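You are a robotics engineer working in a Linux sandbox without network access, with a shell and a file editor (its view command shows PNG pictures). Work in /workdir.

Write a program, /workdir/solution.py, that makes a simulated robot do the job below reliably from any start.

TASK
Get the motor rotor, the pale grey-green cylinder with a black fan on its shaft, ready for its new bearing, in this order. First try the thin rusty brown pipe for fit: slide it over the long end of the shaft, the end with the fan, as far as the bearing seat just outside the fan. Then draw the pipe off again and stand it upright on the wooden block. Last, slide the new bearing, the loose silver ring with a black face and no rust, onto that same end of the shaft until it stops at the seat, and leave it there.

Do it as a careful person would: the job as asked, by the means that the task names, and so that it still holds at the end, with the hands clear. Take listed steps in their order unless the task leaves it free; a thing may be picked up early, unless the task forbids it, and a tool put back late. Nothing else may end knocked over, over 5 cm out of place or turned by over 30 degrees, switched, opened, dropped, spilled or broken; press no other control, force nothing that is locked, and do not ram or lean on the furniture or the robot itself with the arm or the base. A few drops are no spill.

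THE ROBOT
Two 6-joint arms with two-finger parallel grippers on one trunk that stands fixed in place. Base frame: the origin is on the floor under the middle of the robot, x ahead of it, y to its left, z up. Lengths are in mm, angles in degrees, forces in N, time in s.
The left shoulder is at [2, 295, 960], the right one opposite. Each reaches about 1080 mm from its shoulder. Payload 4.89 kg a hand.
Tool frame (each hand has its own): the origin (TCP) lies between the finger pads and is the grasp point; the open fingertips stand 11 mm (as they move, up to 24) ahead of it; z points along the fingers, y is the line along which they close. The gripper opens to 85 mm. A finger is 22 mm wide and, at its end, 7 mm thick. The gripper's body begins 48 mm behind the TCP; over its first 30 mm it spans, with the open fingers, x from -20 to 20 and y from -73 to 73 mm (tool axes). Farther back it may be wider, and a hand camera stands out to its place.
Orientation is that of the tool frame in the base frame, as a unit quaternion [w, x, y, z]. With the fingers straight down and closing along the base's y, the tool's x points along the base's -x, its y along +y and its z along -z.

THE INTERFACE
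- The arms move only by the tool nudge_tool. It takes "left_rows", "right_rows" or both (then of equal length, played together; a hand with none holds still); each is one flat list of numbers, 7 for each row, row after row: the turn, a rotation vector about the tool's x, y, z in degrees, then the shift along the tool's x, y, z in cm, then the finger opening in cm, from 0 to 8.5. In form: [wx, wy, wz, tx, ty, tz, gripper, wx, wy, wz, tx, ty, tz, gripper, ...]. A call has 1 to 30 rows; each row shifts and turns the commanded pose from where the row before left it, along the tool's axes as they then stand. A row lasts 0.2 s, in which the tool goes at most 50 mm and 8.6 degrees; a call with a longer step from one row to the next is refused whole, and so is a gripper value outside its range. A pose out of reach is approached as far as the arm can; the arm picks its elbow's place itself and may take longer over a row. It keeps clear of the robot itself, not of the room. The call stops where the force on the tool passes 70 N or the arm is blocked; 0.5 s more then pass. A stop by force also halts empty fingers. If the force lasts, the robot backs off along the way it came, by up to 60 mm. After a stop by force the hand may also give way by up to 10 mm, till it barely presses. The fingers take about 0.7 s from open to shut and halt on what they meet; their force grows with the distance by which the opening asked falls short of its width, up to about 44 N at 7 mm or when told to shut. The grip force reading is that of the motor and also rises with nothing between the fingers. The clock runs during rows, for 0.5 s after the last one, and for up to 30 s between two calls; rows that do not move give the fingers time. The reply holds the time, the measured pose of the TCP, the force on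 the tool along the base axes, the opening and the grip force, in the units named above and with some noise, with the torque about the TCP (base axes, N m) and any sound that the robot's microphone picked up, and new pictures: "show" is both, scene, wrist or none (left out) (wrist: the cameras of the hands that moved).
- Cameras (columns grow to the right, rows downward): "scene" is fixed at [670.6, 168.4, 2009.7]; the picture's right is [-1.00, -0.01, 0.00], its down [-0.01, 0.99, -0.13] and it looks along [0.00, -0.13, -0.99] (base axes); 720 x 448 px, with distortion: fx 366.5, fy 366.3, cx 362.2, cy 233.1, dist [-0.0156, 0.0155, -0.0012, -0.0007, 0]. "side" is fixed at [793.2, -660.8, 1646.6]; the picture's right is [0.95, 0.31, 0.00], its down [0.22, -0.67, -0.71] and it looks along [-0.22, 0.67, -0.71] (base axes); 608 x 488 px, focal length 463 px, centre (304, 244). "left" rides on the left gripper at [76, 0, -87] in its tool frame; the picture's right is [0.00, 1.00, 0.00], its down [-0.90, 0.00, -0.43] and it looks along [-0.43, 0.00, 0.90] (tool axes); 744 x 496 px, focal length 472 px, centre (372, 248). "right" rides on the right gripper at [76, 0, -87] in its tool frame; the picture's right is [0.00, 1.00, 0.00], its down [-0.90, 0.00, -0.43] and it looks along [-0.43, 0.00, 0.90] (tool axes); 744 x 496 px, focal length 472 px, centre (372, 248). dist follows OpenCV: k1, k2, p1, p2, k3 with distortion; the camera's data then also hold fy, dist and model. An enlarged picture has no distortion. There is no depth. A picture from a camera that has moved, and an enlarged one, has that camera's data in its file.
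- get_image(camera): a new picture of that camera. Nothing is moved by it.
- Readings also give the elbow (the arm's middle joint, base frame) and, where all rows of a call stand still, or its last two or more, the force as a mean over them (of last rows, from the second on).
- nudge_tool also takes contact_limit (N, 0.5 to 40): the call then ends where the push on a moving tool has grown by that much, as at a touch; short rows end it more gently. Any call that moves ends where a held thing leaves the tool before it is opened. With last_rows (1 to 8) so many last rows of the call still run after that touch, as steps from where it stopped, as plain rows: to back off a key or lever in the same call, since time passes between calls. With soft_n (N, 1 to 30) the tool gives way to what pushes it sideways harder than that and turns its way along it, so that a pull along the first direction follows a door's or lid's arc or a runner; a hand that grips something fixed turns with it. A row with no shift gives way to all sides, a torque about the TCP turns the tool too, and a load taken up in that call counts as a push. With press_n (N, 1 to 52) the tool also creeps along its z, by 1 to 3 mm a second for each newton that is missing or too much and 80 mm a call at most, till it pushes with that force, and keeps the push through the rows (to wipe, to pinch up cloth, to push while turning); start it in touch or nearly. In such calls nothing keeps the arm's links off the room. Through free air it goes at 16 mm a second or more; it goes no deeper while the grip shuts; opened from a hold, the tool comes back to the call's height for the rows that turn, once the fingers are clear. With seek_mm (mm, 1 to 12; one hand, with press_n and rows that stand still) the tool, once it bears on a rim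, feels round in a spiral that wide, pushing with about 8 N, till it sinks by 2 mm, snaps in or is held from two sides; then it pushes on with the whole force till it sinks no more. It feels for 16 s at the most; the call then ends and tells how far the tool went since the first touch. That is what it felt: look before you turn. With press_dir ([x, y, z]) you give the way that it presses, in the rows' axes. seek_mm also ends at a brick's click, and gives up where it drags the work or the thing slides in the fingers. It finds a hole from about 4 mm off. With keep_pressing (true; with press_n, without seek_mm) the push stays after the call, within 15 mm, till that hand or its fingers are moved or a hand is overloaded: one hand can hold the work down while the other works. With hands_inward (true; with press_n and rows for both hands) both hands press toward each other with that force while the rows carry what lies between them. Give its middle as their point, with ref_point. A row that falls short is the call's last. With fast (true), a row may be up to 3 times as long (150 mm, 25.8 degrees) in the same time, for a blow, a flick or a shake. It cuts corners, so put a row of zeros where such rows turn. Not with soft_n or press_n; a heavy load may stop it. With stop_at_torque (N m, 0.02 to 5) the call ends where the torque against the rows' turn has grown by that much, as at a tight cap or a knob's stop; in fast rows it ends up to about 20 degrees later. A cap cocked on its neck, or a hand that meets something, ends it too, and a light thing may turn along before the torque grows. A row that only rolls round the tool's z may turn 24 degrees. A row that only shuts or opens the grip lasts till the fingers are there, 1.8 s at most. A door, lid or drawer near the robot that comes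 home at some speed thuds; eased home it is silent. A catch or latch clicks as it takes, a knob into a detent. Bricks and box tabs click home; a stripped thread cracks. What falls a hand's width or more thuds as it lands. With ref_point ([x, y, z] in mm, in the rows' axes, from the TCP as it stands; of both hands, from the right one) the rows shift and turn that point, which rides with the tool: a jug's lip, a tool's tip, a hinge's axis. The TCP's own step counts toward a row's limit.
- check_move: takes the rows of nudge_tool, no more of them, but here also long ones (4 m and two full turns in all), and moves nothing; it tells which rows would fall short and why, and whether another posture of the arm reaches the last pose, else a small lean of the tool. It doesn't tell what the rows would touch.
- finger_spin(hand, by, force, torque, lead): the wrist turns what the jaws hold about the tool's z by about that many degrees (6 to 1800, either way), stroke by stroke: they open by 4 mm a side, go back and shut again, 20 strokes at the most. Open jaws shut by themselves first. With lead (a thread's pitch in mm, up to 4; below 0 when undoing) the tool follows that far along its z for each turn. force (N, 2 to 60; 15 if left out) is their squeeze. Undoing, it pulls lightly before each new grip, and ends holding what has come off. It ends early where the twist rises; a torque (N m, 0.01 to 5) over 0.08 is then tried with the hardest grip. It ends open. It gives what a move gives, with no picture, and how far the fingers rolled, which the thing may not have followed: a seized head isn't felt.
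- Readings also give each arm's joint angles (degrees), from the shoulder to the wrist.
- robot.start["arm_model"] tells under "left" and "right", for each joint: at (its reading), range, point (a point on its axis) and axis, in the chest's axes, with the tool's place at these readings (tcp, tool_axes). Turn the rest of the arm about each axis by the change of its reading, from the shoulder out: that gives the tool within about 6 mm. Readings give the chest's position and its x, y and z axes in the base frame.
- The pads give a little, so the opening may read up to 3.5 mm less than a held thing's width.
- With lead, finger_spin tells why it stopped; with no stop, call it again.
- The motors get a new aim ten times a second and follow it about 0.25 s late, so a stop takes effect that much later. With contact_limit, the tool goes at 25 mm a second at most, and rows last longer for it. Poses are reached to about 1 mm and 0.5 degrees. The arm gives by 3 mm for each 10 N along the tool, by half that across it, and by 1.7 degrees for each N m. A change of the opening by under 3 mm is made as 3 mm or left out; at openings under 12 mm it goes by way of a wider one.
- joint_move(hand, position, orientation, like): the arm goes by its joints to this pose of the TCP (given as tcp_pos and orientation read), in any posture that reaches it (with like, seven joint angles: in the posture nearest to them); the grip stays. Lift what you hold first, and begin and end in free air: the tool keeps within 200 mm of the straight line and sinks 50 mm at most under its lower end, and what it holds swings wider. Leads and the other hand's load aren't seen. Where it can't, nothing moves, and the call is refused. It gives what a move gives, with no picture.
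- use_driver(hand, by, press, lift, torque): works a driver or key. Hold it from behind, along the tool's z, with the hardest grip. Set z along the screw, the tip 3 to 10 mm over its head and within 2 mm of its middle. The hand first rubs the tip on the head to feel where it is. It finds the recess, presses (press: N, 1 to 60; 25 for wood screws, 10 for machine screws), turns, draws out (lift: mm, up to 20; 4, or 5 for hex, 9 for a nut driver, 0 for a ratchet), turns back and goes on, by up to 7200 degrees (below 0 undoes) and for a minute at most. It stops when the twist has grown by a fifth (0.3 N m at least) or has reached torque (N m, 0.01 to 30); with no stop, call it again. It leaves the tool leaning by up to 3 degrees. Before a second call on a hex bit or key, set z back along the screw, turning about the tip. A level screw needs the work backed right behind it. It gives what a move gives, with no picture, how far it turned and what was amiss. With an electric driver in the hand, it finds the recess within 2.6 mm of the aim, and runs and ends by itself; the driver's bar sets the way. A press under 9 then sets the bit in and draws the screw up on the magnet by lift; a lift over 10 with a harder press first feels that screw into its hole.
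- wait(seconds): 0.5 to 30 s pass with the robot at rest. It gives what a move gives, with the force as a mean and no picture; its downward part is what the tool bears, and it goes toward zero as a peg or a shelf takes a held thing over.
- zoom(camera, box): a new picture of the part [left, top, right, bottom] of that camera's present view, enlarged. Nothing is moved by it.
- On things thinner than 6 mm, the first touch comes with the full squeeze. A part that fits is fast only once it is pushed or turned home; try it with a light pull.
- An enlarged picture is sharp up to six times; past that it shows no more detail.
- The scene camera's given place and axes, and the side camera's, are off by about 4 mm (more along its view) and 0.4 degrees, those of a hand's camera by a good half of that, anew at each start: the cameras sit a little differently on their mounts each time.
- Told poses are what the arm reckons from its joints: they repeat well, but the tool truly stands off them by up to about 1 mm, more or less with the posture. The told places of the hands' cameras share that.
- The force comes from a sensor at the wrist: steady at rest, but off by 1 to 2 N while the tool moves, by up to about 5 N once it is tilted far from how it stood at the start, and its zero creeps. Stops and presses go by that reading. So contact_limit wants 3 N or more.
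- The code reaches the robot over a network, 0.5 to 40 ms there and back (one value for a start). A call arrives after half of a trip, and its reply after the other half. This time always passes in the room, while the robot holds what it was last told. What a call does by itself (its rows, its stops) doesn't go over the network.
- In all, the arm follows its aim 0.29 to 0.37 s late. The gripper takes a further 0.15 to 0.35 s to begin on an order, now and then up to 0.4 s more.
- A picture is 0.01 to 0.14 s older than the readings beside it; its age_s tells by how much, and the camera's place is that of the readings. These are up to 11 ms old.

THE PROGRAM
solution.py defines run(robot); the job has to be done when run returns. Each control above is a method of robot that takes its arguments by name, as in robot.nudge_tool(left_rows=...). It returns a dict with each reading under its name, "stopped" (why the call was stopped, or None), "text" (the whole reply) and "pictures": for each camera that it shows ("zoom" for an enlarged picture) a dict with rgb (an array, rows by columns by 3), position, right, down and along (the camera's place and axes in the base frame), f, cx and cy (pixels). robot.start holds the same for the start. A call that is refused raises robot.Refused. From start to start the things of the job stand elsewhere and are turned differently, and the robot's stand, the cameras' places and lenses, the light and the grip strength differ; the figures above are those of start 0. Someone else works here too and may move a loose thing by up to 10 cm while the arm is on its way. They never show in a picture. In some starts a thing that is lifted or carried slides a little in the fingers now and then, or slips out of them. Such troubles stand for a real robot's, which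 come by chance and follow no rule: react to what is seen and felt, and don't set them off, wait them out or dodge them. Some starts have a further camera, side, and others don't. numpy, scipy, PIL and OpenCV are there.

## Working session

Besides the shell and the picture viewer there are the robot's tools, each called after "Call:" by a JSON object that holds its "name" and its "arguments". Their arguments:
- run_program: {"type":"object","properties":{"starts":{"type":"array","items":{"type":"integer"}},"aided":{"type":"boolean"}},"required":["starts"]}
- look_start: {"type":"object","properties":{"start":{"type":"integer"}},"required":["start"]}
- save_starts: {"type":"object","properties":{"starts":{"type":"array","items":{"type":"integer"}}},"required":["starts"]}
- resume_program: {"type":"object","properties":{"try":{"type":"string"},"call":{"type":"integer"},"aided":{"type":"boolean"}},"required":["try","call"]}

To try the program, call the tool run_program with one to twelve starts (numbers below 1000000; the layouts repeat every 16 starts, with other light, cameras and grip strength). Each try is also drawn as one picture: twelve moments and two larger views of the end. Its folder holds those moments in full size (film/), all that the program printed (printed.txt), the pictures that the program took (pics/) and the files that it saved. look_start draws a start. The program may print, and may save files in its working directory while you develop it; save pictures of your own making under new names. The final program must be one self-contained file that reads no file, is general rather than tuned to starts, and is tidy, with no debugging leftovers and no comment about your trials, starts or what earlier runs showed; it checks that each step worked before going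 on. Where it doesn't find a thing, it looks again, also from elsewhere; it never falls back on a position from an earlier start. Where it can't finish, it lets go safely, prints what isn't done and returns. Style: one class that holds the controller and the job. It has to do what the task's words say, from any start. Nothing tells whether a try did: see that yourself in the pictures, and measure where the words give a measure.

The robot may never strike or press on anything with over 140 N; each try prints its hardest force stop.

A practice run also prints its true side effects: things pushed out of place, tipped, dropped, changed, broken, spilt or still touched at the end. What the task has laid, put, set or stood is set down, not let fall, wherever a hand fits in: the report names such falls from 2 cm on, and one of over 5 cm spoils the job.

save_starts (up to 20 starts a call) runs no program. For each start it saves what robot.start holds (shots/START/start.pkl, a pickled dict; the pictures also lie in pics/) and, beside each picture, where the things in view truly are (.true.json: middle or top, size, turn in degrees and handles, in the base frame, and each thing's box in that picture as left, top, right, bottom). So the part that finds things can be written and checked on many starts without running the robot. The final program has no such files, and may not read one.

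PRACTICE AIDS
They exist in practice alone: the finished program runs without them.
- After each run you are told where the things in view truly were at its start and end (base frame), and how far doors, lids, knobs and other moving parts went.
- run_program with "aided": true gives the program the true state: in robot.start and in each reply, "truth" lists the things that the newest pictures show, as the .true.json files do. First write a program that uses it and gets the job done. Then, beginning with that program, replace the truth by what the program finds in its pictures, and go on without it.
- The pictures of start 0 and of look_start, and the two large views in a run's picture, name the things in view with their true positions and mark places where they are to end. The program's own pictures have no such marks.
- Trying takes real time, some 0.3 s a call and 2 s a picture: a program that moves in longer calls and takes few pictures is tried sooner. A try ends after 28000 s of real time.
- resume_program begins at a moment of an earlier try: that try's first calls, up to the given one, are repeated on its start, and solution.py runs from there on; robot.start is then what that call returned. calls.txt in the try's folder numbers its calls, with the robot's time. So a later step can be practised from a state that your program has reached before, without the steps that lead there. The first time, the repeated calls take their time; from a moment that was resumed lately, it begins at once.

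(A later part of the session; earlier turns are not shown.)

```bash
cd /workdir; ls; ls dev; wc -l dev/main.py; sed -n 1,330p dev/main.py
```

```text
__pycache__
dev
pics
runs
shots
solution.py
start0
base.py
calib.py
dbg.py
geo.py
holds.py
hook.py
lg.sh
main.py
main_v1.py
mk.sh
mont.py
seat.py
sf.py
t10.py
t11.py
t12.py
t6.py
t7.py
t8.py
t9.py
vis.py
1035 dev/main.py
"""Get a motor rotor ready for its new bearing.

The right hand tries the pipe on the shaft, stands it on the block and slides the bearing up to its seat.
The left hand passes the bearing across where it lies beyond the right hand's reach.
Things are spotted by their colours, placed by fitting their outlines to the hand cameras' pictures,
and brought home by touch. Lengths are in mm, angles in degrees, and poses are 4 x 4 matrices.
"""
from types import SimpleNamespace

import cv2
import numpy as np
from numpy.linalg import inv, norm
from scipy.spatial.distance import cdist
from scipy.spatial.transform import Rotation

UP = np.array([0.0, 0.0, 1.0])


# Poses

def unit(vector):
    return np.asarray(vector, float) / norm(vector)


def pose_of(origin, axes=np.eye(3)):
    pose = np.eye(4)
    pose[:3, :3], pose[:3, 3] = axes, origin
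    return pose


def step_of(shift=(0, 0, 0), turn=(0, 0, 0)):
    return pose_of(shift, Rotation.from_rotvec(turn, degrees=True).as_matrix())


def frame_of(origin, z, y):
    z = unit(z)
    x = unit(np.cross(y, z))
    return pose_of(origin, np.column_stack([x, np.cross(z, x), z]))


def carry(pose, points):
    return np.asarray(points, float) @ pose[:3, :3].T + pose[:3, 3]


def raised(pose, height):
    return pose_of(height * UP) @ pose


def backed(tool, distance):
    return tool @ pose_of([0, 0, -distance])


def rolled(pose):
    """The pose turned about its own z axis, all the way round."""
    return [pose @ step_of(turn=(0, 0, angle)) for angle in range(0, 360, 15)]


def difference(start, end):
    """The shift and the turn from one pose to another, in the axes of the first."""
    step = inv(start) @ end
    return step[:3, 3], Rotation.from_matrix(step[:3, :3]).as_rotvec(degrees=True)


def line(start, end, stride):
    shift, turn = difference(start, end)
    count = int(max(norm(shift) / stride, norm(turn) / 6.0)) + 1
    return [start @ step_of(shift * k / count, turn * k / count) for k in range(1, count + 1)]


def corners(xs, ys, zs):
    return np.array([[x, y, z] for x in xs for y in ys for z in zs], float)


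# The things of the job, each in a frame of its own with z along its axis.
#   body: the tubes it is made of (from z, to z, bore's radius, radius)
#   sides, rims, lines: the edges that show, each with the way the brightness steps outward (0: either)
#   rough: how far its edges may seem off, being bevelled or worn
#   rests: the poses it may lie in, from a frame on the bench whose x runs along the thing
#   looks: its colours from above, as patches (from x, to x, half width, colour) within a window
#   doubt: how far a first guess of its pose may be off, along and about its own axes
#   grip: its pose in the tool frame when held, its y pointing to the side the hand comes from
#   play: how far it may have slid in the fingers between two looks
#   posts: where it is held, from the seat, to see the shaft from either side and then from straight ahead

def grip_of(tilt, origin):
    c, s = np.cos(np.radians(tilt)), np.sin(np.radians(tilt))
    return frame_of(origin, (s, 0, -c), (-c, 0, -s))


ROTOR = SimpleNamespace(
    name='rotor', lines=[], rough=0.12,
    body=[(-233, -205, 0, 6.0), (-205, -180.5, 0, 11.0), (-180.5, -65, 0, 34.0), (-65, -31, 0, 12.0),
          (-52, -37, 43, 54.0), (-37, -31.5, 43, 55.0), (-31, -12, 0, 10.7), (-12, 0, 0, 8.5), (0, 4.5, 0, 8.7),
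          (4.5, 31, 0, 7.4), (31, 46.6, 0, 5.0)],
    sides=[(-172, -80, 34.1, -1), (-36.5, -32, 54.9, 0), (-29, -13.5, 10.8, 0), (-11, -0.5, 8.55, 0), (1, 4, 8.7, 0),
           (5.5, 29.5, 7.45, 0), (35, 45.5, 5.2, 0)],
    rims=[(-180.5, 33.8, -1), (-69.6, 33.9, 0), (-36.8, 54.9, 0), (-31.2, 54.9, 1), (-12, 8.5, -1), (0.1, 8.6, 0),
          (4.5, 7.55, 0), (46.6, 4.85, 0)],
    rests=[step_of((-100, 0, 0), (0, 0, angle)) @ frame_of((100, 0, 62), (0.9866, 0, 0.1633), UP)
           for angle in range(-12, 13, 6)], doubt=(7, 3, 8, 0.3, 3.5, 0),
    looks=SimpleNamespace(height=50, cell=4.0, turns=range(0, 360, 8), window=(-215, 55, 68), patches=[
        (-184, -72, 34, (0.75, -0.05, 0.0)), (-58, -28, 54, (-1.2, 0.0, -0.1)), (-15, 35, 8, (0.3, 0.0, 0.0))]))
PIPE = SimpleNamespace(
    name='pipe', lines=[], rough=0.12, body=[(0, 131, 8.7, 12.0), (131, 135, 8.7, 13.7)],
    sides=[(1, 126, 12.0, 0)], rims=[(0, 12.0, 0), (135, 13.7, 0), (135, 8.7, 1)],
    rests=[frame_of((-67.5 * way, 0, 12), (way, 0, 0.012), UP) for way in (1, -1)], doubt=(5, 3, 5, 0.6, 4, 0),
    looks=SimpleNamespace(height=12, cell=2.5, turns=range(0, 180, 5), window=(-105, 105, 26), patches=[
        (-105, 105, 12, (0.15, -0.08, -0.05)), (-67.5, 67.5, 12, (-0.3, 0.15, 0.1))]),
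    width=24.0, grip=grip_of(60, (-56.9, 0, 52.5)), play=(0.5, 2, 2, 2, 0.3, 0),
    posts=[(-105, 115, 15), (105, 115, 15), (0, -12, 56)])
BEARING = SimpleNamespace(
    name='bearing', lines=[], rough=0.22, body=[(0, 12, 8.5, 19.9)],
    sides=[(1, 11, 20.0, 0)], rims=[(11.8, 19.55, 0), (11.8, 17.1, 1), (11.8, 11.6, -1), (11.8, 8.65, 1)],
    rests=[np.eye(4)], doubt=(3, 3, 2.5, 0.5, 0.5, 0),
    looks=SimpleNamespace(height=12, cell=1.25, turns=(0,), window=(0, 0, 26), patches=[
        (0, 0, 20, (0.5, 0.0, 0.0)), (0, 0, 16.6, (-0.5, 0.0, 0.0)),
        (0, 0, 11.6, (0.6, 0.0, 0.0)), (0, 0, 8.5, (-0.4, 0.0, 0.0))]),
    width=40.0, grip=grip_of(38, (-11.9, 0, 24.2)), play=(0.5, 2, 1.5, 0, 0, 0),
    posts=[(-60, 70, 56), (60, 70, 56), (0, 38, 56)])
BLOCK = SimpleNamespace(
    name='block', rough=0.12, sides=[], rims=[], body=[(-38, 0, 0, 62.0)],
    lines=[edge for s in (-1, 1) for edge in (((-45, 44.3 * s, 0), (45, 44.3 * s, 0), (0, s, 0), -1),
                                              ((49.3 * s, -40, 0), (49.3 * s, 40, 0), (s, 0, 0), -1))],
    rests=[step_of((0, 0, 38), (0, 0, angle)) for angle in (0, 90)], doubt=(6, 6, 3, 0.2, 0.2, 5),
    looks=SimpleNamespace(height=38, cell=4.0, turns=range(0, 180, 8), window=(-68, 68, 63), patches=[
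        (-50, 50, 45, (0.7, 0.2, 0.3))]))
THINGS = (ROTOR, PIPE, BEARING, BLOCK)

# Stations along the shaft, from the seat outward: the shoulder behind the seat, the step up from the thread,
# the tip, and free air.
SHOULDER, STEP, TIP, CLEAR = -12.0, 32.0, 46.6, 60.0
SHAFT_END = corners((-14, 14), (-14, 14), (-30, TIP))


def gap_to(thing, pose, points):
    """The distance of each point from the thing's body."""
    local = carry(inv(pose), points)
    z0, z1, _, radius = np.array(thing.body).T[..., None]
    across, along = np.hypot(local[:, 0], local[:, 1]) - radius, np.maximum(z0 - local[:, 2], local[:, 2] - z1)
    return np.hypot(np.maximum(across, 0), np.maximum(along, 0)).min(0)


def balls_of(thing):
    """Rows of centre and radius that fill the thing's body."""
    return np.array([[0, 0, z, radius] for z0, z1, _, radius in thing.body for z in np.arange(z0 + 2, z1, 15)])


def extent_of(thing):
    return np.vstack([corners((-radius, radius), (-radius, radius), (z0, z1)) for z0, z1, _, radius in thing.body])


# The robot

CAMERA = frame_of((75.7, 0.0, -86.4), (-0.4305, 0, 0.9026), (-0.9026, 0, -0.4305))
DOWNWARD = frame_of((0, 0, 0), -UP, (0, 1, 0))
PARK = {'left': pose_of((420, 480, 1240)) @ DOWNWARD, 'right': pose_of((420, -480, 1240)) @ DOWNWARD}
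REACH = (450, 1150, -650, 650)
WIDE_OPEN, HALF_OPEN = 85.0, 60.0
OPEN_FINGERS = SimpleNamespace(body=[], sides=[], rims=[], rough=0.12, lines=[edge for s in (-1, 1) for edge in (
    ((-10.4, 42.45 * s, -12), (-10.4, 42.45 * s, 5), (-1, 0, 0), 1),
    ((-6, 42.45 * s, 11.2), (6, 42.45 * s, 11.2), (0, 0, 1), 1),
    ((10.5, 49.7 * s, -24), (10.5, 49.7 * s, 6), (0, s, 0), 0),
    ((10.5, 44.5 * s, -25.2), (10.5, 48.7 * s, -25.2), (0, 0, -1), 0),
    ((9.5, 44 * s, 10.5), (9.5, 48.7 * s, 10.5), (1, 0, 1), 1))])


def fingertip(width):
    """How far the fingertips stand ahead of the TCP at this opening."""
    return -32.0 + np.sqrt(57.0 ** 2 - (width / 2 - 5.0) ** 2)


def fingertips(width):
    return corners((-11, 11), (-width / 2 - 7, width / 2 + 7), (fingertip(width),))


def hand_balls(width):
    """Rows of centre and radius, in the tool frame, that cover the hand and its camera."""
    balls = [(*corner, 0) for corner in fingertips(width)]
    for s in (-1, 1):
        balls += [(0, s * (width / 2 + 4), fingertip(width) - 14, 11), (0, s * (width / 2 + 12), -15, 15),
                  (0, s * (width / 2 + 14), -42, 19), (0, 35 * s, -65, 25), (-52, 15 * s, -88, 22)]
    balls += [(0, 0, -z, 45) for z in (90, 130, 170, 210)] + [(50, 0, -108, 20), (80, 0, -98, 25)]
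    return np.array(balls, float)


def arm_of(start, hand):
    model, chest = start['arm_model'][hand], np.array(start['chest position'])
    moving = norm(model['axis'], axis=1) > 0.5
    limits = np.array(model['range'])[moving] + [8, -8]
    limits[2, 0], limits[4] = 20, (20, 160)  # away from the stretched elbow and the flat wrist
    return SimpleNamespace(
        moving=moving, at=np.array(model['at'])[moving], limits=limits,
        points=np.array(model['point'])[moving] + chest, axes=[unit(axis) for axis in np.array(model['axis'])[moving]],
        tool=frame_of(model['tcp'] + chest, model['tool_axes'][2], model['tool_axes'][1]))


def forward(arm, joints):
    """The tool's pose, and the place and axis of every joint, at these joint angles."""
    pose, points, axes = np.eye(4), [], []
    for point, axis, angle in zip(arm.points, arm.axes, np.radians(joints - arm.at)):
        points.append(carry(pose, point))
        axes.append(pose[:3, :3] @ axis)
        turn = cv2.Rodrigues(axis * angle)[0]
        pose = pose @ pose_of(point - turn @ point, turn)
    return pose @ arm.tool, np.array(points), np.array(axes)


def inverse(arm, tool, joints):
    """Joint angles, sought from the given ones, that reach the pose with ease, or None."""
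    for _ in range(60):
        pose, points, axes = forward(arm, joints)
        turn = Rotation.from_matrix(tool[:3, :3] @ pose[:3, :3].T).as_rotvec()
        error = np.r_[(tool - pose)[:3, 3] / 300, turn]
        if norm(error) < 1e-4:
            return joints if abs(joints[5]) < arm.limits[5, 1] else None
        slope = np.vstack([np.cross(axes, pose[:3, 3] - points).T / 300, axes.T])
        change = np.degrees(slope.T @ np.linalg.solve(slope @ slope.T + 1e-3 * np.eye(6), error))
        joints = joints + change * min(1.0, 20.0 / np.abs(change).max())
        joints = np.r_[np.clip(joints[:5], *arm.limits[:5].T), (joints[5] + 180) % 360 - 180]
    return None


# Pictures

def view_of(picture, mount=np.eye(4)):
    axes = Rotation.from_matrix(np.column_stack([picture[key] for key in ('right', 'down', 'along')])).as_matrix()
    dist = picture.get('dist')
    return SimpleNamespace(
        pose=pose_of(picture['position'], axes) @ mount, rgb=np.asarray(picture['rgb'], np.float32),
        focal=np.array([picture['f'], picture.get('fy') or picture['f']]),
        centre=np.array([picture['cx'], picture['cy']]) - 0.5,
        dist=np.zeros(5) if dist is None else np.asarray(dist, float),
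        hidden=np.zeros(picture['rgb'].shape[:2], np.uint8))


def project(view, points):
    local = carry(inv(view.pose), points)
    x, y = np.moveaxis(np.clip(local[..., :2] / np.maximum(local[..., 2:], 1.0), -2.5, 2.5), -1, 0)
    k1, k2, p1, p2, k3 = view.dist
    r2 = np.minimum(x * x + y * y, 2.0)
    gain = 1 + r2 * (k1 + r2 * (k2 + r2 * k3))
    bent = np.stack([x * gain + 2 * p1 * x * y + p2 * (r2 + 2 * x * x),
                     y * gain + 2 * p2 * x * y + p1 * (r2 + 2 * y * y)], -1)
    return bent * view.focal + view.centre


def sample(image, pixels):
    return cv2.remap(image, np.ascontiguousarray(pixels, np.float32), None, cv2.INTER_LINEAR)


def visible(view, pixels, margin=4):
    rows, columns = view.hidden.shape
    u, v = np.moveaxis(np.round(pixels).astype(int), -1, 0)
    inside = (u >= margin) & (u < columns - margin) & (v >= margin) & (v < rows - margin)
    return inside & (view.hidden[np.clip(v, 0, rows - 1), np.clip(u, 0, columns - 1)] == 0)


def hide(view, points):
    """Mark the convex hull of the points as hiding what lies behind it."""
    hull = cv2.convexHull(project(view, points).astype(np.int32))
    cv2.fillConvexPoly(view.hidden, hull, 1)
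    cv2.polylines(view.hidden, [hull], True, 1, 6)


def hide_fingers(view, tool, width):
    tip, half = fingertip(width), width / 2
    for s in (-1, 1):
        hide(view, carry(tool, corners((-11, 11), (s * half, s * (half + 8)), (tip - 45, tip))))
        hide(view, carry(tool, np.vstack([corners((-8, 8), (s * (half + 12),), (tip - 8,)),
                                          corners((-14, 14), (s * (half + 3), s * (half + 20)), (tip - 40,))])))
        hide(view, carry(tool, corners((-14, 18), (s * (half - 1), s * (half + 45)), (tip - 75, tip - 33))))


def without(view, thing, pose):
    """A copy of the view in which the thing at this pose hides what lies behind it."""
    view = SimpleNamespace(**{**vars(view), 'hidden': view.hidden.copy()})
    angles = np.linspace(0, 2 * np.pi, 24)
    for z0, z1, _, radius in thing.body:
        hide(view, carry(pose, [(radius * np.cos(a), radius * np.sin(a), z) for a in angles for z in (z0, z1)]))
    return view


def outline(thing, eye):
    """The edge points seen from the eye: rows of place, tangent, outward direction and brightness step."""
    rows = []
    heading, distance = np.arctan2(eye[1], eye[0]), np.hypot(eye[0], eye[1])
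    for z0, z1, radius, sign in thing.sides:
        for side in (-1, 1) if distance > 1.2 * radius else ():
            angle = heading + side * np.arccos(radius / distance)
            c, s = np.cos(angle), np.sin(angle)
            rows += [[radius * c, radius * s, z, 0, 0, 1, c, s, 0, sign]
                     for z in np.linspace(z0, z1, int(3 * np.sqrt(z1 - z0)))]
    for z, radius, sign in thing.rims:
        angles = np.linspace(0, 2 * np.pi, int(11 * np.sqrt(radius)), endpoint=False)
        rows += [[radius * c, radius * s, z, -s, c, 0, c, s, 0, sign] for c, s in zip(np.cos(angles), np.sin(angles))]
    if rows:
        places = np.array(rows)[:, :3]
        rays = (eye - places) / norm(eye - places, axis=1, keepdims=True)
        path = places[:, None] + rays[:, None] * np.geomspace(1.0, 250.0, 60)[:, None]
        across, along = np.hypot(path[..., 0], path[..., 1]), path[..., 2]
        blocked = np.any([(along > z0) & (along < z1) & (across < radius - 0.35) & (across >= bore)
                          for z0, z1, bore, radius in thing.body], axis=(0, 2))
        rows = [row for row, behind in zip(rows, blocked) if not behind]
    for start, end, outward, sign in thing.lines:
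        rows += [[*place, *unit(np.subtract(end, start)), *outward, sign] for place in np.linspace(start, end, 20)]
    return np.reshape(rows, (-1, 10))


def edges_in(view, thing, pose):
    """Where the thing's edges fall in the view, and how they move with each of its six freedoms."""
    rows = outline(thing, carry(inv(pose), view.pose[:3, 3]))
    rows = rows[visible(view, project(view, carry(pose, rows[:, :3])))]
    places = carry(pose, rows[:, :3])
    pixels = project(view, places)
    tangent, outward = (project(view, carry(pose, rows[:, :3] + 0.1 * rows[:, k:k + 3])) - pixels for k in (3, 6))
    normal = tangent[:, ::-1] * [1, -1] / (norm(tangent, axis=1, keepdims=True) + 1e-9)
    normal *= np.where((normal * outward).sum(1, keepdims=True) < 0, -1, 1)
    slope = np.stack([project(view, carry(pose @ step_of(d[:3], d[3:]), rows[:, :3])) - pixels
                      for d in 0.01 * np.eye(6)], -1) / 0.01
    noise = np.hypot(0.5, thing.rough * view.focal[0] / norm(places - view.pose[:3, 3], axis=1))
    return SimpleNamespace(pixels=pixels, normal=normal, slope=slope, sign=rows[:, 9], noise=noise)


def edge_field(view, blur):
    """For each pixel, the direction of its edge without and with the sign of the step."""
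    image = cv2.GaussianBlur(np.log(view.rgb + 20), (0, 0), blur)
    gx, gy = (cv2.Sobel(image, cv2.CV_32F, *order) * (blur / 8) for order in ((1, 0), (0, 1)))
    power = (gx * gx + gy * gy).mean(2) + 0.06 ** 2
    return np.dstack([(gx * gx - gy * gy).mean(2) / power, 2 * (gx * gy).mean(2) / power,
                      gx.mean(2) / np.sqrt(power), gy.mean(2) / np.sqrt(power)])
```

```bash
cd /workdir; sed -n 330,700p dev/main.py
```

```text
                      gx.mean(2) / np.sqrt(power), gy.mean(2) / np.sqrt(power)])


def search(thing, pose, views, doubt):
    """The pose within the doubt whose outline lies best on the views' edges, by a narrowing random search."""
    random = np.random.default_rng(0)
    mean, cover = np.zeros(6), np.diag(doubt ** 2)
    for _ in range(8):
        trials = random.multivariate_normal(np.zeros(6), cover, 1500)
        score, count = np.zeros(len(trials)), 0
        for view in views:
            edges = edges_in(view, thing, pose @ step_of(mean[:3], mean[3:]))
            if len(edges.pixels) < 5:
                continue
            pixels = edges.pixels + np.einsum('nij,tj->tni', edges.slope, trials, optimize=True)
            blur = np.clip(0.22 * np.median(pixels.std(0)), 1.0, 6.0)
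            (nx, ny), sign = edges.normal.T, edges.sign
            weights = np.column_stack([(sign == 0) * (nx * nx - ny * ny), (sign == 0) * 2 * nx * ny,
                                       sign * nx, sign * ny])
            score += sample(edge_field(view, blur), pixels).reshape(len(trials), -1) @ weights.ravel()
            count += len(nx)
        score -= 0.003 * max(count, 1) * (((mean + trials) / (doubt + 1e-3)) ** 2).sum(1)
        best = trials[np.argsort(-score)[:30]]
        mean, cover = mean + best[:5].mean(0), np.cov(best.T) + 0.05 * cover
    return pose @ step_of(mean[:3], mean[3:])


def edge_offsets(view, edges, reach):
    """How far off each edge point the nearest edge of the picture lies, and its contrast."""
    across = np.arange(-12, 12.5, 0.5)
    normal, sign = edges.normal[:, None], edges.sign[:, None]
    rungs = edges.pixels[:, None] + across[:, None] * normal
    profile = np.mean([sample(view.rgb, rungs + along * normal[..., ::-1] * [1, -1]) for along in range(-2, 3)], 0)
    profile = cv2.GaussianBlur(profile, (9, 1), 1.5)
    rise = np.gradient(profile, 0.5, axis=1)
    strength = np.where(sign == 0, np.sqrt((rise ** 2).mean(2)), sign * rise.mean(2))
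    contrast = np.maximum(strength, 0) / (profile.mean(2) + 20)
    contrast = contrast / (contrast + 0.04)
    contrast *= (strength >= np.roll(strength, 1, 1)) & (strength > np.roll(strength, -1, 1))
    merit = contrast * np.exp(-0.5 * (across / reach[:, None]) ** 2)
    at, index = merit[:, 1:-1].argmax(1) + 1, np.arange(len(merit))
    before, top, after = (strength[index, at + k] for k in (-1, 0, 1))
    offset = across[at] + np.clip(0.25 * (after - before) / np.maximum(2 * top - before - after, 1e-6), -0.5, 0.5)
    return offset, contrast[index, at]


def fit(thing, guess, views, doubt):
    """The thing's pose near the guess, and the share of its outline that the views bear out."""
    doubt = np.asarray(doubt, float)
    pose = search(thing, guess, views, doubt)
    stiffness = 1 / (doubt + 1e-3) ** 2
    for width in (3.0, 2.2, 1.6, 1.2, 1.0, 1.0):
        matrix, pull, matched = np.diag(stiffness), -stiffness * np.concatenate(difference(guess, pose)), []
        for view in views:
            edges = edges_in(view, thing, pose)
            if len(edges.pixels) < 5:
                continue
            offset, contrast = edge_offsets(view, edges, 1.5 * width * edges.noise)
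            weight = 0.2 * (contrast / edges.noise / (1 + (offset / (width * edges.noise)) ** 2)) ** 2
            slope = np.einsum('ni,nij->nj', edges.normal, edges.slope)
            matrix += slope.T @ (weight[:, None] * slope)
            pull += slope.T @ (weight * offset)
            matched += list((contrast > 0.3) & (np.abs(offset) < 1.5 * edges.noise))
        step = np.linalg.solve(matrix, pull)
        pose = pose @ step_of(step[:3], step[3:])
    return pose, sum(matched) / (len(matched) + 10)


def mount_of(picture):
    """How a hand's camera sits off its told place, from the wide open fingers in its picture."""
    view = view_of(picture)
    seen, support = fit(OPEN_FINGERS, view.pose @ inv(CAMERA), [view], (3, 3, 4, 0.01, 0.01, 0.15))
    return inv(CAMERA) @ inv(seen) @ view.pose if support > 0.3 else np.eye(4)


def plan_of(view, area, height, cell):
    """The view laid flat on a level plane: each cell's place, brightness and hues, and whether it is seen."""
    xs, ys = np.arange(area[0], area[1], cell), np.arange(area[2], area[3], cell)
    points = np.stack(np.broadcast_arrays(xs[:, None], ys, height), -1)
    pixels = project(view, points)
    span = cell * view.focal[0] / norm(points.mean((0, 1)) - view.pose[:3, 3])
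    image = np.log(sample(cv2.GaussianBlur(view.rgb, (0, 0), max(0.4 * span, 0.3)), pixels) + 12)
    red, green, blue = np.moveaxis(image, -1, 0)
    return SimpleNamespace(points=points, image=np.dstack([image.mean(2), red - green, green - blue]),
                           seen=visible(view, pixels, 1), span=span)


def around(point, half):
    return point[0] - half, point[0] + half, point[1] - half, point[1] + half


def agreement(views, height):
    """The share of the level plane at this height on which the grain of two views, apart along y, agrees."""
    plans = [plan_of(view, REACH, height, 3.0) for view in views]
    both = cv2.erode((plans[0].seen & plans[1].seen).astype(np.uint8), np.ones((15, 15))) > 0
    a, b = (np.gradient(plan.image[..., 0], axis=1) for plan in plans)
    ab, aa, bb = (cv2.GaussianBlur(product, (0, 0), 4) for product in (a * b, a * a, b * b))
    return (np.maximum(2 * ab / (aa + bb + 1e-5), 0)[both] ** 4).sum() / (both.sum() + 1000)


def blend(image, kernel):
    return cv2.filter2D(image, -1, kernel, borderType=cv2.BORDER_CONSTANT)


def covered(u, v, u0, u1, half):
    return np.hypot(u, v) < half if u0 == u1 else (u > u0) & (u < u1) & (np.abs(v) < half)


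def likenesses(thing, view, area, level, count):
    """The frames on a level surface where the view looks most like the thing lying there, best first."""
    looks, gain = thing.looks, np.float32([1, 3, 3])
    plan = plan_of(view, area, level + looks.height, looks.cell)
    if not plan.seen.any():
        return []
    image = (plan.image - np.median(plan.image[plan.seen], axis=0)) * gain * plan.seen[..., None]
    size = int(np.hypot(np.abs(looks.window[:2]).max(), looks.window[2]) / looks.cell) + 1
    x, y = np.mgrid[-size:size + 1, -size:size + 1] * looks.cell
    best, heading = np.full(plan.seen.shape, -1.0), np.zeros(plan.seen.shape)
    for turn in looks.turns:
        c, s = np.cos(np.radians(turn)), np.sin(np.radians(turn))
        u, v = x * c + y * s, y * c - x * s
        window = covered(u, v, *looks.window).astype(np.float32)
        window /= window.sum()
        model = np.zeros((*u.shape, 3), np.float32)
        for *patch, colour in looks.patches:
            model[covered(u, v, *patch)] = colour * gain
        model = cv2.GaussianBlur(model, (0, 0), max(0.5, 0.7 / plan.span))
        model -= (model * window[..., None]).sum((0, 1))
        common = sum(blend(image[..., k], model[..., k] * window) for k in range(3))
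        varied = blend((image ** 2).sum(2), window) - (blend(image, window) ** 2).sum(2)
        expected = ((model ** 2).sum(2) * window).sum()
        score = common / np.sqrt((varied + 0.15 * expected) * expected) * plan.seen
        heading[score > best] = turn
        best = np.maximum(best, score)
    frames = []
    while len(frames) < count and best.max() > 0.3:
        at = np.unravel_index(best.argmax(), best.shape)
        frames.append(step_of(plan.points[at] - looks.height * UP, (0, 0, heading[at])))
        best[norm(plan.points - plan.points[at], axis=-1) < 60] = -1
    return frames


class RotorJob:
    """The controller and the job. One hand works at a time; a step that fails raises RuntimeError."""

    def __init__(self, robot):
        self.robot = robot
        self.reading = robot.start
        self.arms = {hand: arm_of(robot.start, hand) for hand in PARK}
        self.mounts = {hand: mount_of(robot.start['pictures'][hand]) for hand in PARK}
        self.opening = dict.fromkeys(PARK, WIDE_OPEN)
        self.hand = 'left'
        self.part = None  # what the working hand holds
        self.held = None  # that part's pose in the tool frame
        self.aim = np.zeros(2)  # where that part is steered, across the shaft's measured axis
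        self.places = {}  # each thing's pose as last known
        self.trusted = set()  # the things found since the last setback
        self.sources = {}  # the tool's pose where each part was taken off the bench
        self.bench = None
        self.overview = None
        self.random = np.random.default_rng(0)

    # Moving

    def tool(self):
        w, x, y, z = self.reading[self.hand + '_orientation']
        return pose_of(self.reading[self.hand + '_tcp_pos'], Rotation.from_quat([x, y, z, w]).as_matrix())

    def joints(self, hand):
        return np.array(self.reading[hand + '_joint angles'])[self.arms[hand].moving]

    def width(self):
        return self.reading[self.hand + '_width']

    def follow(self, path, **options):
        """Lead the tool through the poses; returns whether it was stopped on the way."""
        last = self.tool()
        for first in range(0, len(path), 30):
            rows = []
            for pose in path[first:first + 30]:
                shift, turn = difference(last, pose)
                rows += [*turn, *shift / 10, self.opening[self.hand] / 10]
                last = pose
            self.reading = self.robot.nudge_tool(**{self.hand + '_rows': [float(v) for v in rows]}, **options)
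            self.check_hold()
            if self.reading['stopped']:
                return True
        return False

    def check_hold(self):
        if self.part is None:
            return
        self.places[self.part.name] = self.tool() @ self.held
        if self.width() < self.part.width - 5:
            part, self.part = self.part, None
            raise RuntimeError(f'the {part.name} has left the fingers')

    def move(self, goal):
        if self.follow(line(self.tool(), goal, 20.0)):
            raise RuntimeError('the hand was stopped on its way')

    def feel(self, goal, stride, limit=4.0):
        """Go straight and slowly toward the goal; returns whether something was touched."""
        return self.follow(line(self.tool(), goal, stride), contact_limit=limit)

    def set_fingers(self, opening):
        self.opening[self.hand] = opening
        self.follow([self.tool()])

    def rest(self):
        self.reading = self.robot.wait(seconds=0.6)
        self.check_hold()

    def room(self, hand, joints, ignore=None):
        """How far the arm, its hand and its load are from the bench and from the known things."""
        tool, points, _ = forward(self.arms[hand], joints)
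        loaded = self.part is not None and hand == self.hand
        balls = hand_balls(self.part.width if loaded else HALF_OPEN)
        links = np.linspace(points[2:5], points[3:6], 5).reshape(-1, 3)
        centres = np.vstack([carry(tool, balls[:, :3]), links])
        radii = np.r_[balls[:, 3], np.full(len(links), 60.0)]
        height = (centres[:, 2] - radii).min() - self.bench
        if loaded:
            load = balls_of(self.part)
            centres = np.vstack([centres, carry(tool @ self.held, load[:, :3])])
            radii = np.r_[radii, load[:, 3]]
            height = min(height, centres[-len(load):, 2].min() - self.bench)
        gaps = [(gap_to(thing, self.places[thing.name], centres) - radii).min() for thing in THINGS
                if thing.name in self.places and thing is not ignore and thing is not self.part]
        return height, min(gaps, default=np.inf)

    def strain(self, hand, tool, ignore):
        """How awkward a pose is for this hand; infinite where it is out of reach or has no room."""
        arm = self.arms[hand]
        joints = inverse(arm, tool, arm.at)
        if joints is None:
            return np.inf
        height, gap = self.room(hand, joints, ignore)
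        if height < 0 or gap < 2:
            return np.inf
        outward = unit((tool[:3, 3] - arm.points[0]) * [1, 1, 0])
        excess = [(60 - joints[2]) / 30, (abs(joints[4] - 90) - 35) / 25, (abs(joints[5]) - 140) / 20,
                  (40 - gap) / 20, -2 * tool[:3, 2] @ outward]
        return (np.maximum(excess, 0) ** 2).sum() + 4 * tool[2, 2] + np.abs(joints - self.joints(hand)).sum() / 400

    def choose(self, hand, options, stations, ignore=None):
        """The option whose stations, a list of tool poses, suit the hand best, or None."""
        costs = [max(self.strain(hand, tool, ignore) for tool in stations(option)) for option in options]
        return options[np.argmin(costs)] if min(costs) < np.inf else None

    def crossing(self, start, end):
        """A straight path that turns the tool as the joints would, or None where it lacks reach or room."""
        arm = self.arms[self.hand]
        first, last = inverse(arm, start, self.joints(self.hand)), inverse(arm, end, arm.at)
        if first is None or last is None:
            return None
        count = int(max(norm((end - start)[:3, 3]) / 20, np.abs(last - first).sum() / 8)) + 1
        path, joints = [], first
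        for t in np.linspace(0, 1, count + 1):
            axes = forward(arm, first + t * (last - first))[0][:3, :3]
            path.append(pose_of((start + t * (end - start))[:3, 3], axes))
            joints = inverse(arm, path[-1], joints)
            if joints is None or min(np.subtract(self.room(self.hand, joints), (35, 15))) < 0:
                return None
        return path

    def route(self, start, goal):
        """Poses that lead up, across as low as there is room, and down to the goal, or None."""
        for level in min(start[2, 3], goal[2, 3]) + np.arange(0, 350, 25):
            path = self.crossing(*(raised(pose, max(level - pose[2, 3], 0)) for pose in (start, goal)))
            if path:
                return [start, *path, goal]
        return None

    def travel(self, goal):
        for attempt in range(2):
            poses = self.route(self.tool(), goal)
            if poses is not None:
                break
            if attempt or goal is PARK[self.hand]:
                raise RuntimeError('there is no free way for the hand')
            self.travel(PARK[self.hand])
        path = [pose for start, end in zip(poses, poses[1:]) for pose in line(start, end, 30.0)]
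        stopped = self.follow(path)
        shift, turn = difference(self.tool(), goal)
        if stopped or norm(shift) > 8 or norm(turn) > 3:
            raise RuntimeError('the hand did not get where it was sent')

    def park(self):
        if norm(difference(self.tool(), PARK[self.hand])[0]) > 10:
            self.travel(PARK[self.hand])

    def use(self, hand):
        if hand != self.hand:
            self.park()
            self.hand = hand

    # Seeing

    def view(self, box=None):
        """A picture from the working hand's camera, enlarged if a box is given, with its fingers masked."""
        if box is None:
            self.rest()
            picture = self.robot.get_image(camera=self.hand)['pictures'][self.hand]
        else:
            picture = self.robot.zoom(camera=self.hand, box=box)['pictures']['zoom']
        view = view_of(picture, self.mounts[self.hand])
        hide_fingers(view, self.tool(), self.width())
        return view

    def enlarged(self, view, points):
        """A new picture of the part of the view that holds the points."""
        size = np.array(view.hidden.shape[::-1])
        pixels = project(view, points)
        low, high = np.clip([pixels.min(0) - 15, pixels.max(0) + 15], 0, size)
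        half = size * np.clip(((high - low) / size).max(), 0.25, 0.9) / 2
        middle = np.clip((low + high) / 2, half, size - half)
        return self.view([int(v) for v in (*(middle - half), *(middle + half))])

    def past_load(self, view):
        return view if self.part is None else without(view, self.part, self.tool() @ self.held)

    def measure_bench(self):
        """Find the bench's height as the level on which two pictures from above agree."""
        self.bench = min(self.reading[hand + '_tcp_pos'][2] for hand in PARK) - 150
        self.use('right')
        for ahead in (540, 640):
            views = []
            for side in (-320, -140):
                self.travel(pose_of((ahead, side, PARK['right'][2, 3])) @ DOWNWARD)
                views.append(self.view())
            heights = np.arange(600.0, self.bench, 6.0)
            for spread in (np.arange(-6.0, 6.1, 0.75), 0):
                scores = [agreement(views, height) for height in heights]
                heights = heights[np.argmax(scores)] + spread
            if max(scores) > 0.02:
                self.bench = float(heights)
                return
        raise RuntimeError('the bench was not found')

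    def fixed_views(self):
        yield self.overview
        if self.part is None:
            self.park()
        for camera in ('scene', 'side'):
            if camera in self.robot.start['pictures']:
                yield view_of(self.robot.get_image(camera=camera)['pictures'][camera])

    def leads(self, thing):
        """Points to look at for the thing: where it last was, where the fixed cameras suggest, then everywhere."""
        middle = extent_of(thing).mean(0)
        if thing.name in self.places:
            yield carry(self.places[thing.name], middle)
        for view in self.fixed_views():
            for frame in likenesses(thing, view, REACH, self.bench, 3):
                yield carry(frame @ thing.rests[0], middle)
        for y in np.arange(REACH[2] + 150, REACH[3], 200):
            for x in (700, 900):
                yield np.array([x, y, self.bench])

    def look_at(self, point):
        """A view of the point from above, clear of the fingers and their load, or None if no hand gets one."""
        spots = [(0, -0.17, 1)] if self.part is None else [(-0.45, -0.12, 1), (0.45, -0.12, 1)]
        options = [pose_of(point) @ heading @ step_of(turn=(0, pitch, 0)) @ pose_of(-carry(CAMERA, 330 * unit(spot)))
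                   for heading in rolled(DOWNWARD)[::2] for pitch in (0, -20) for spot in spots]
        hands = [self.hand] if self.part else ['left', 'right'] if point[1] > 200 else ['right', 'left']
        for hand in hands:
            tool = self.choose(hand, options, lambda option: [option])
            if tool is not None:
                self.use(hand)
                if self.part is None:
```

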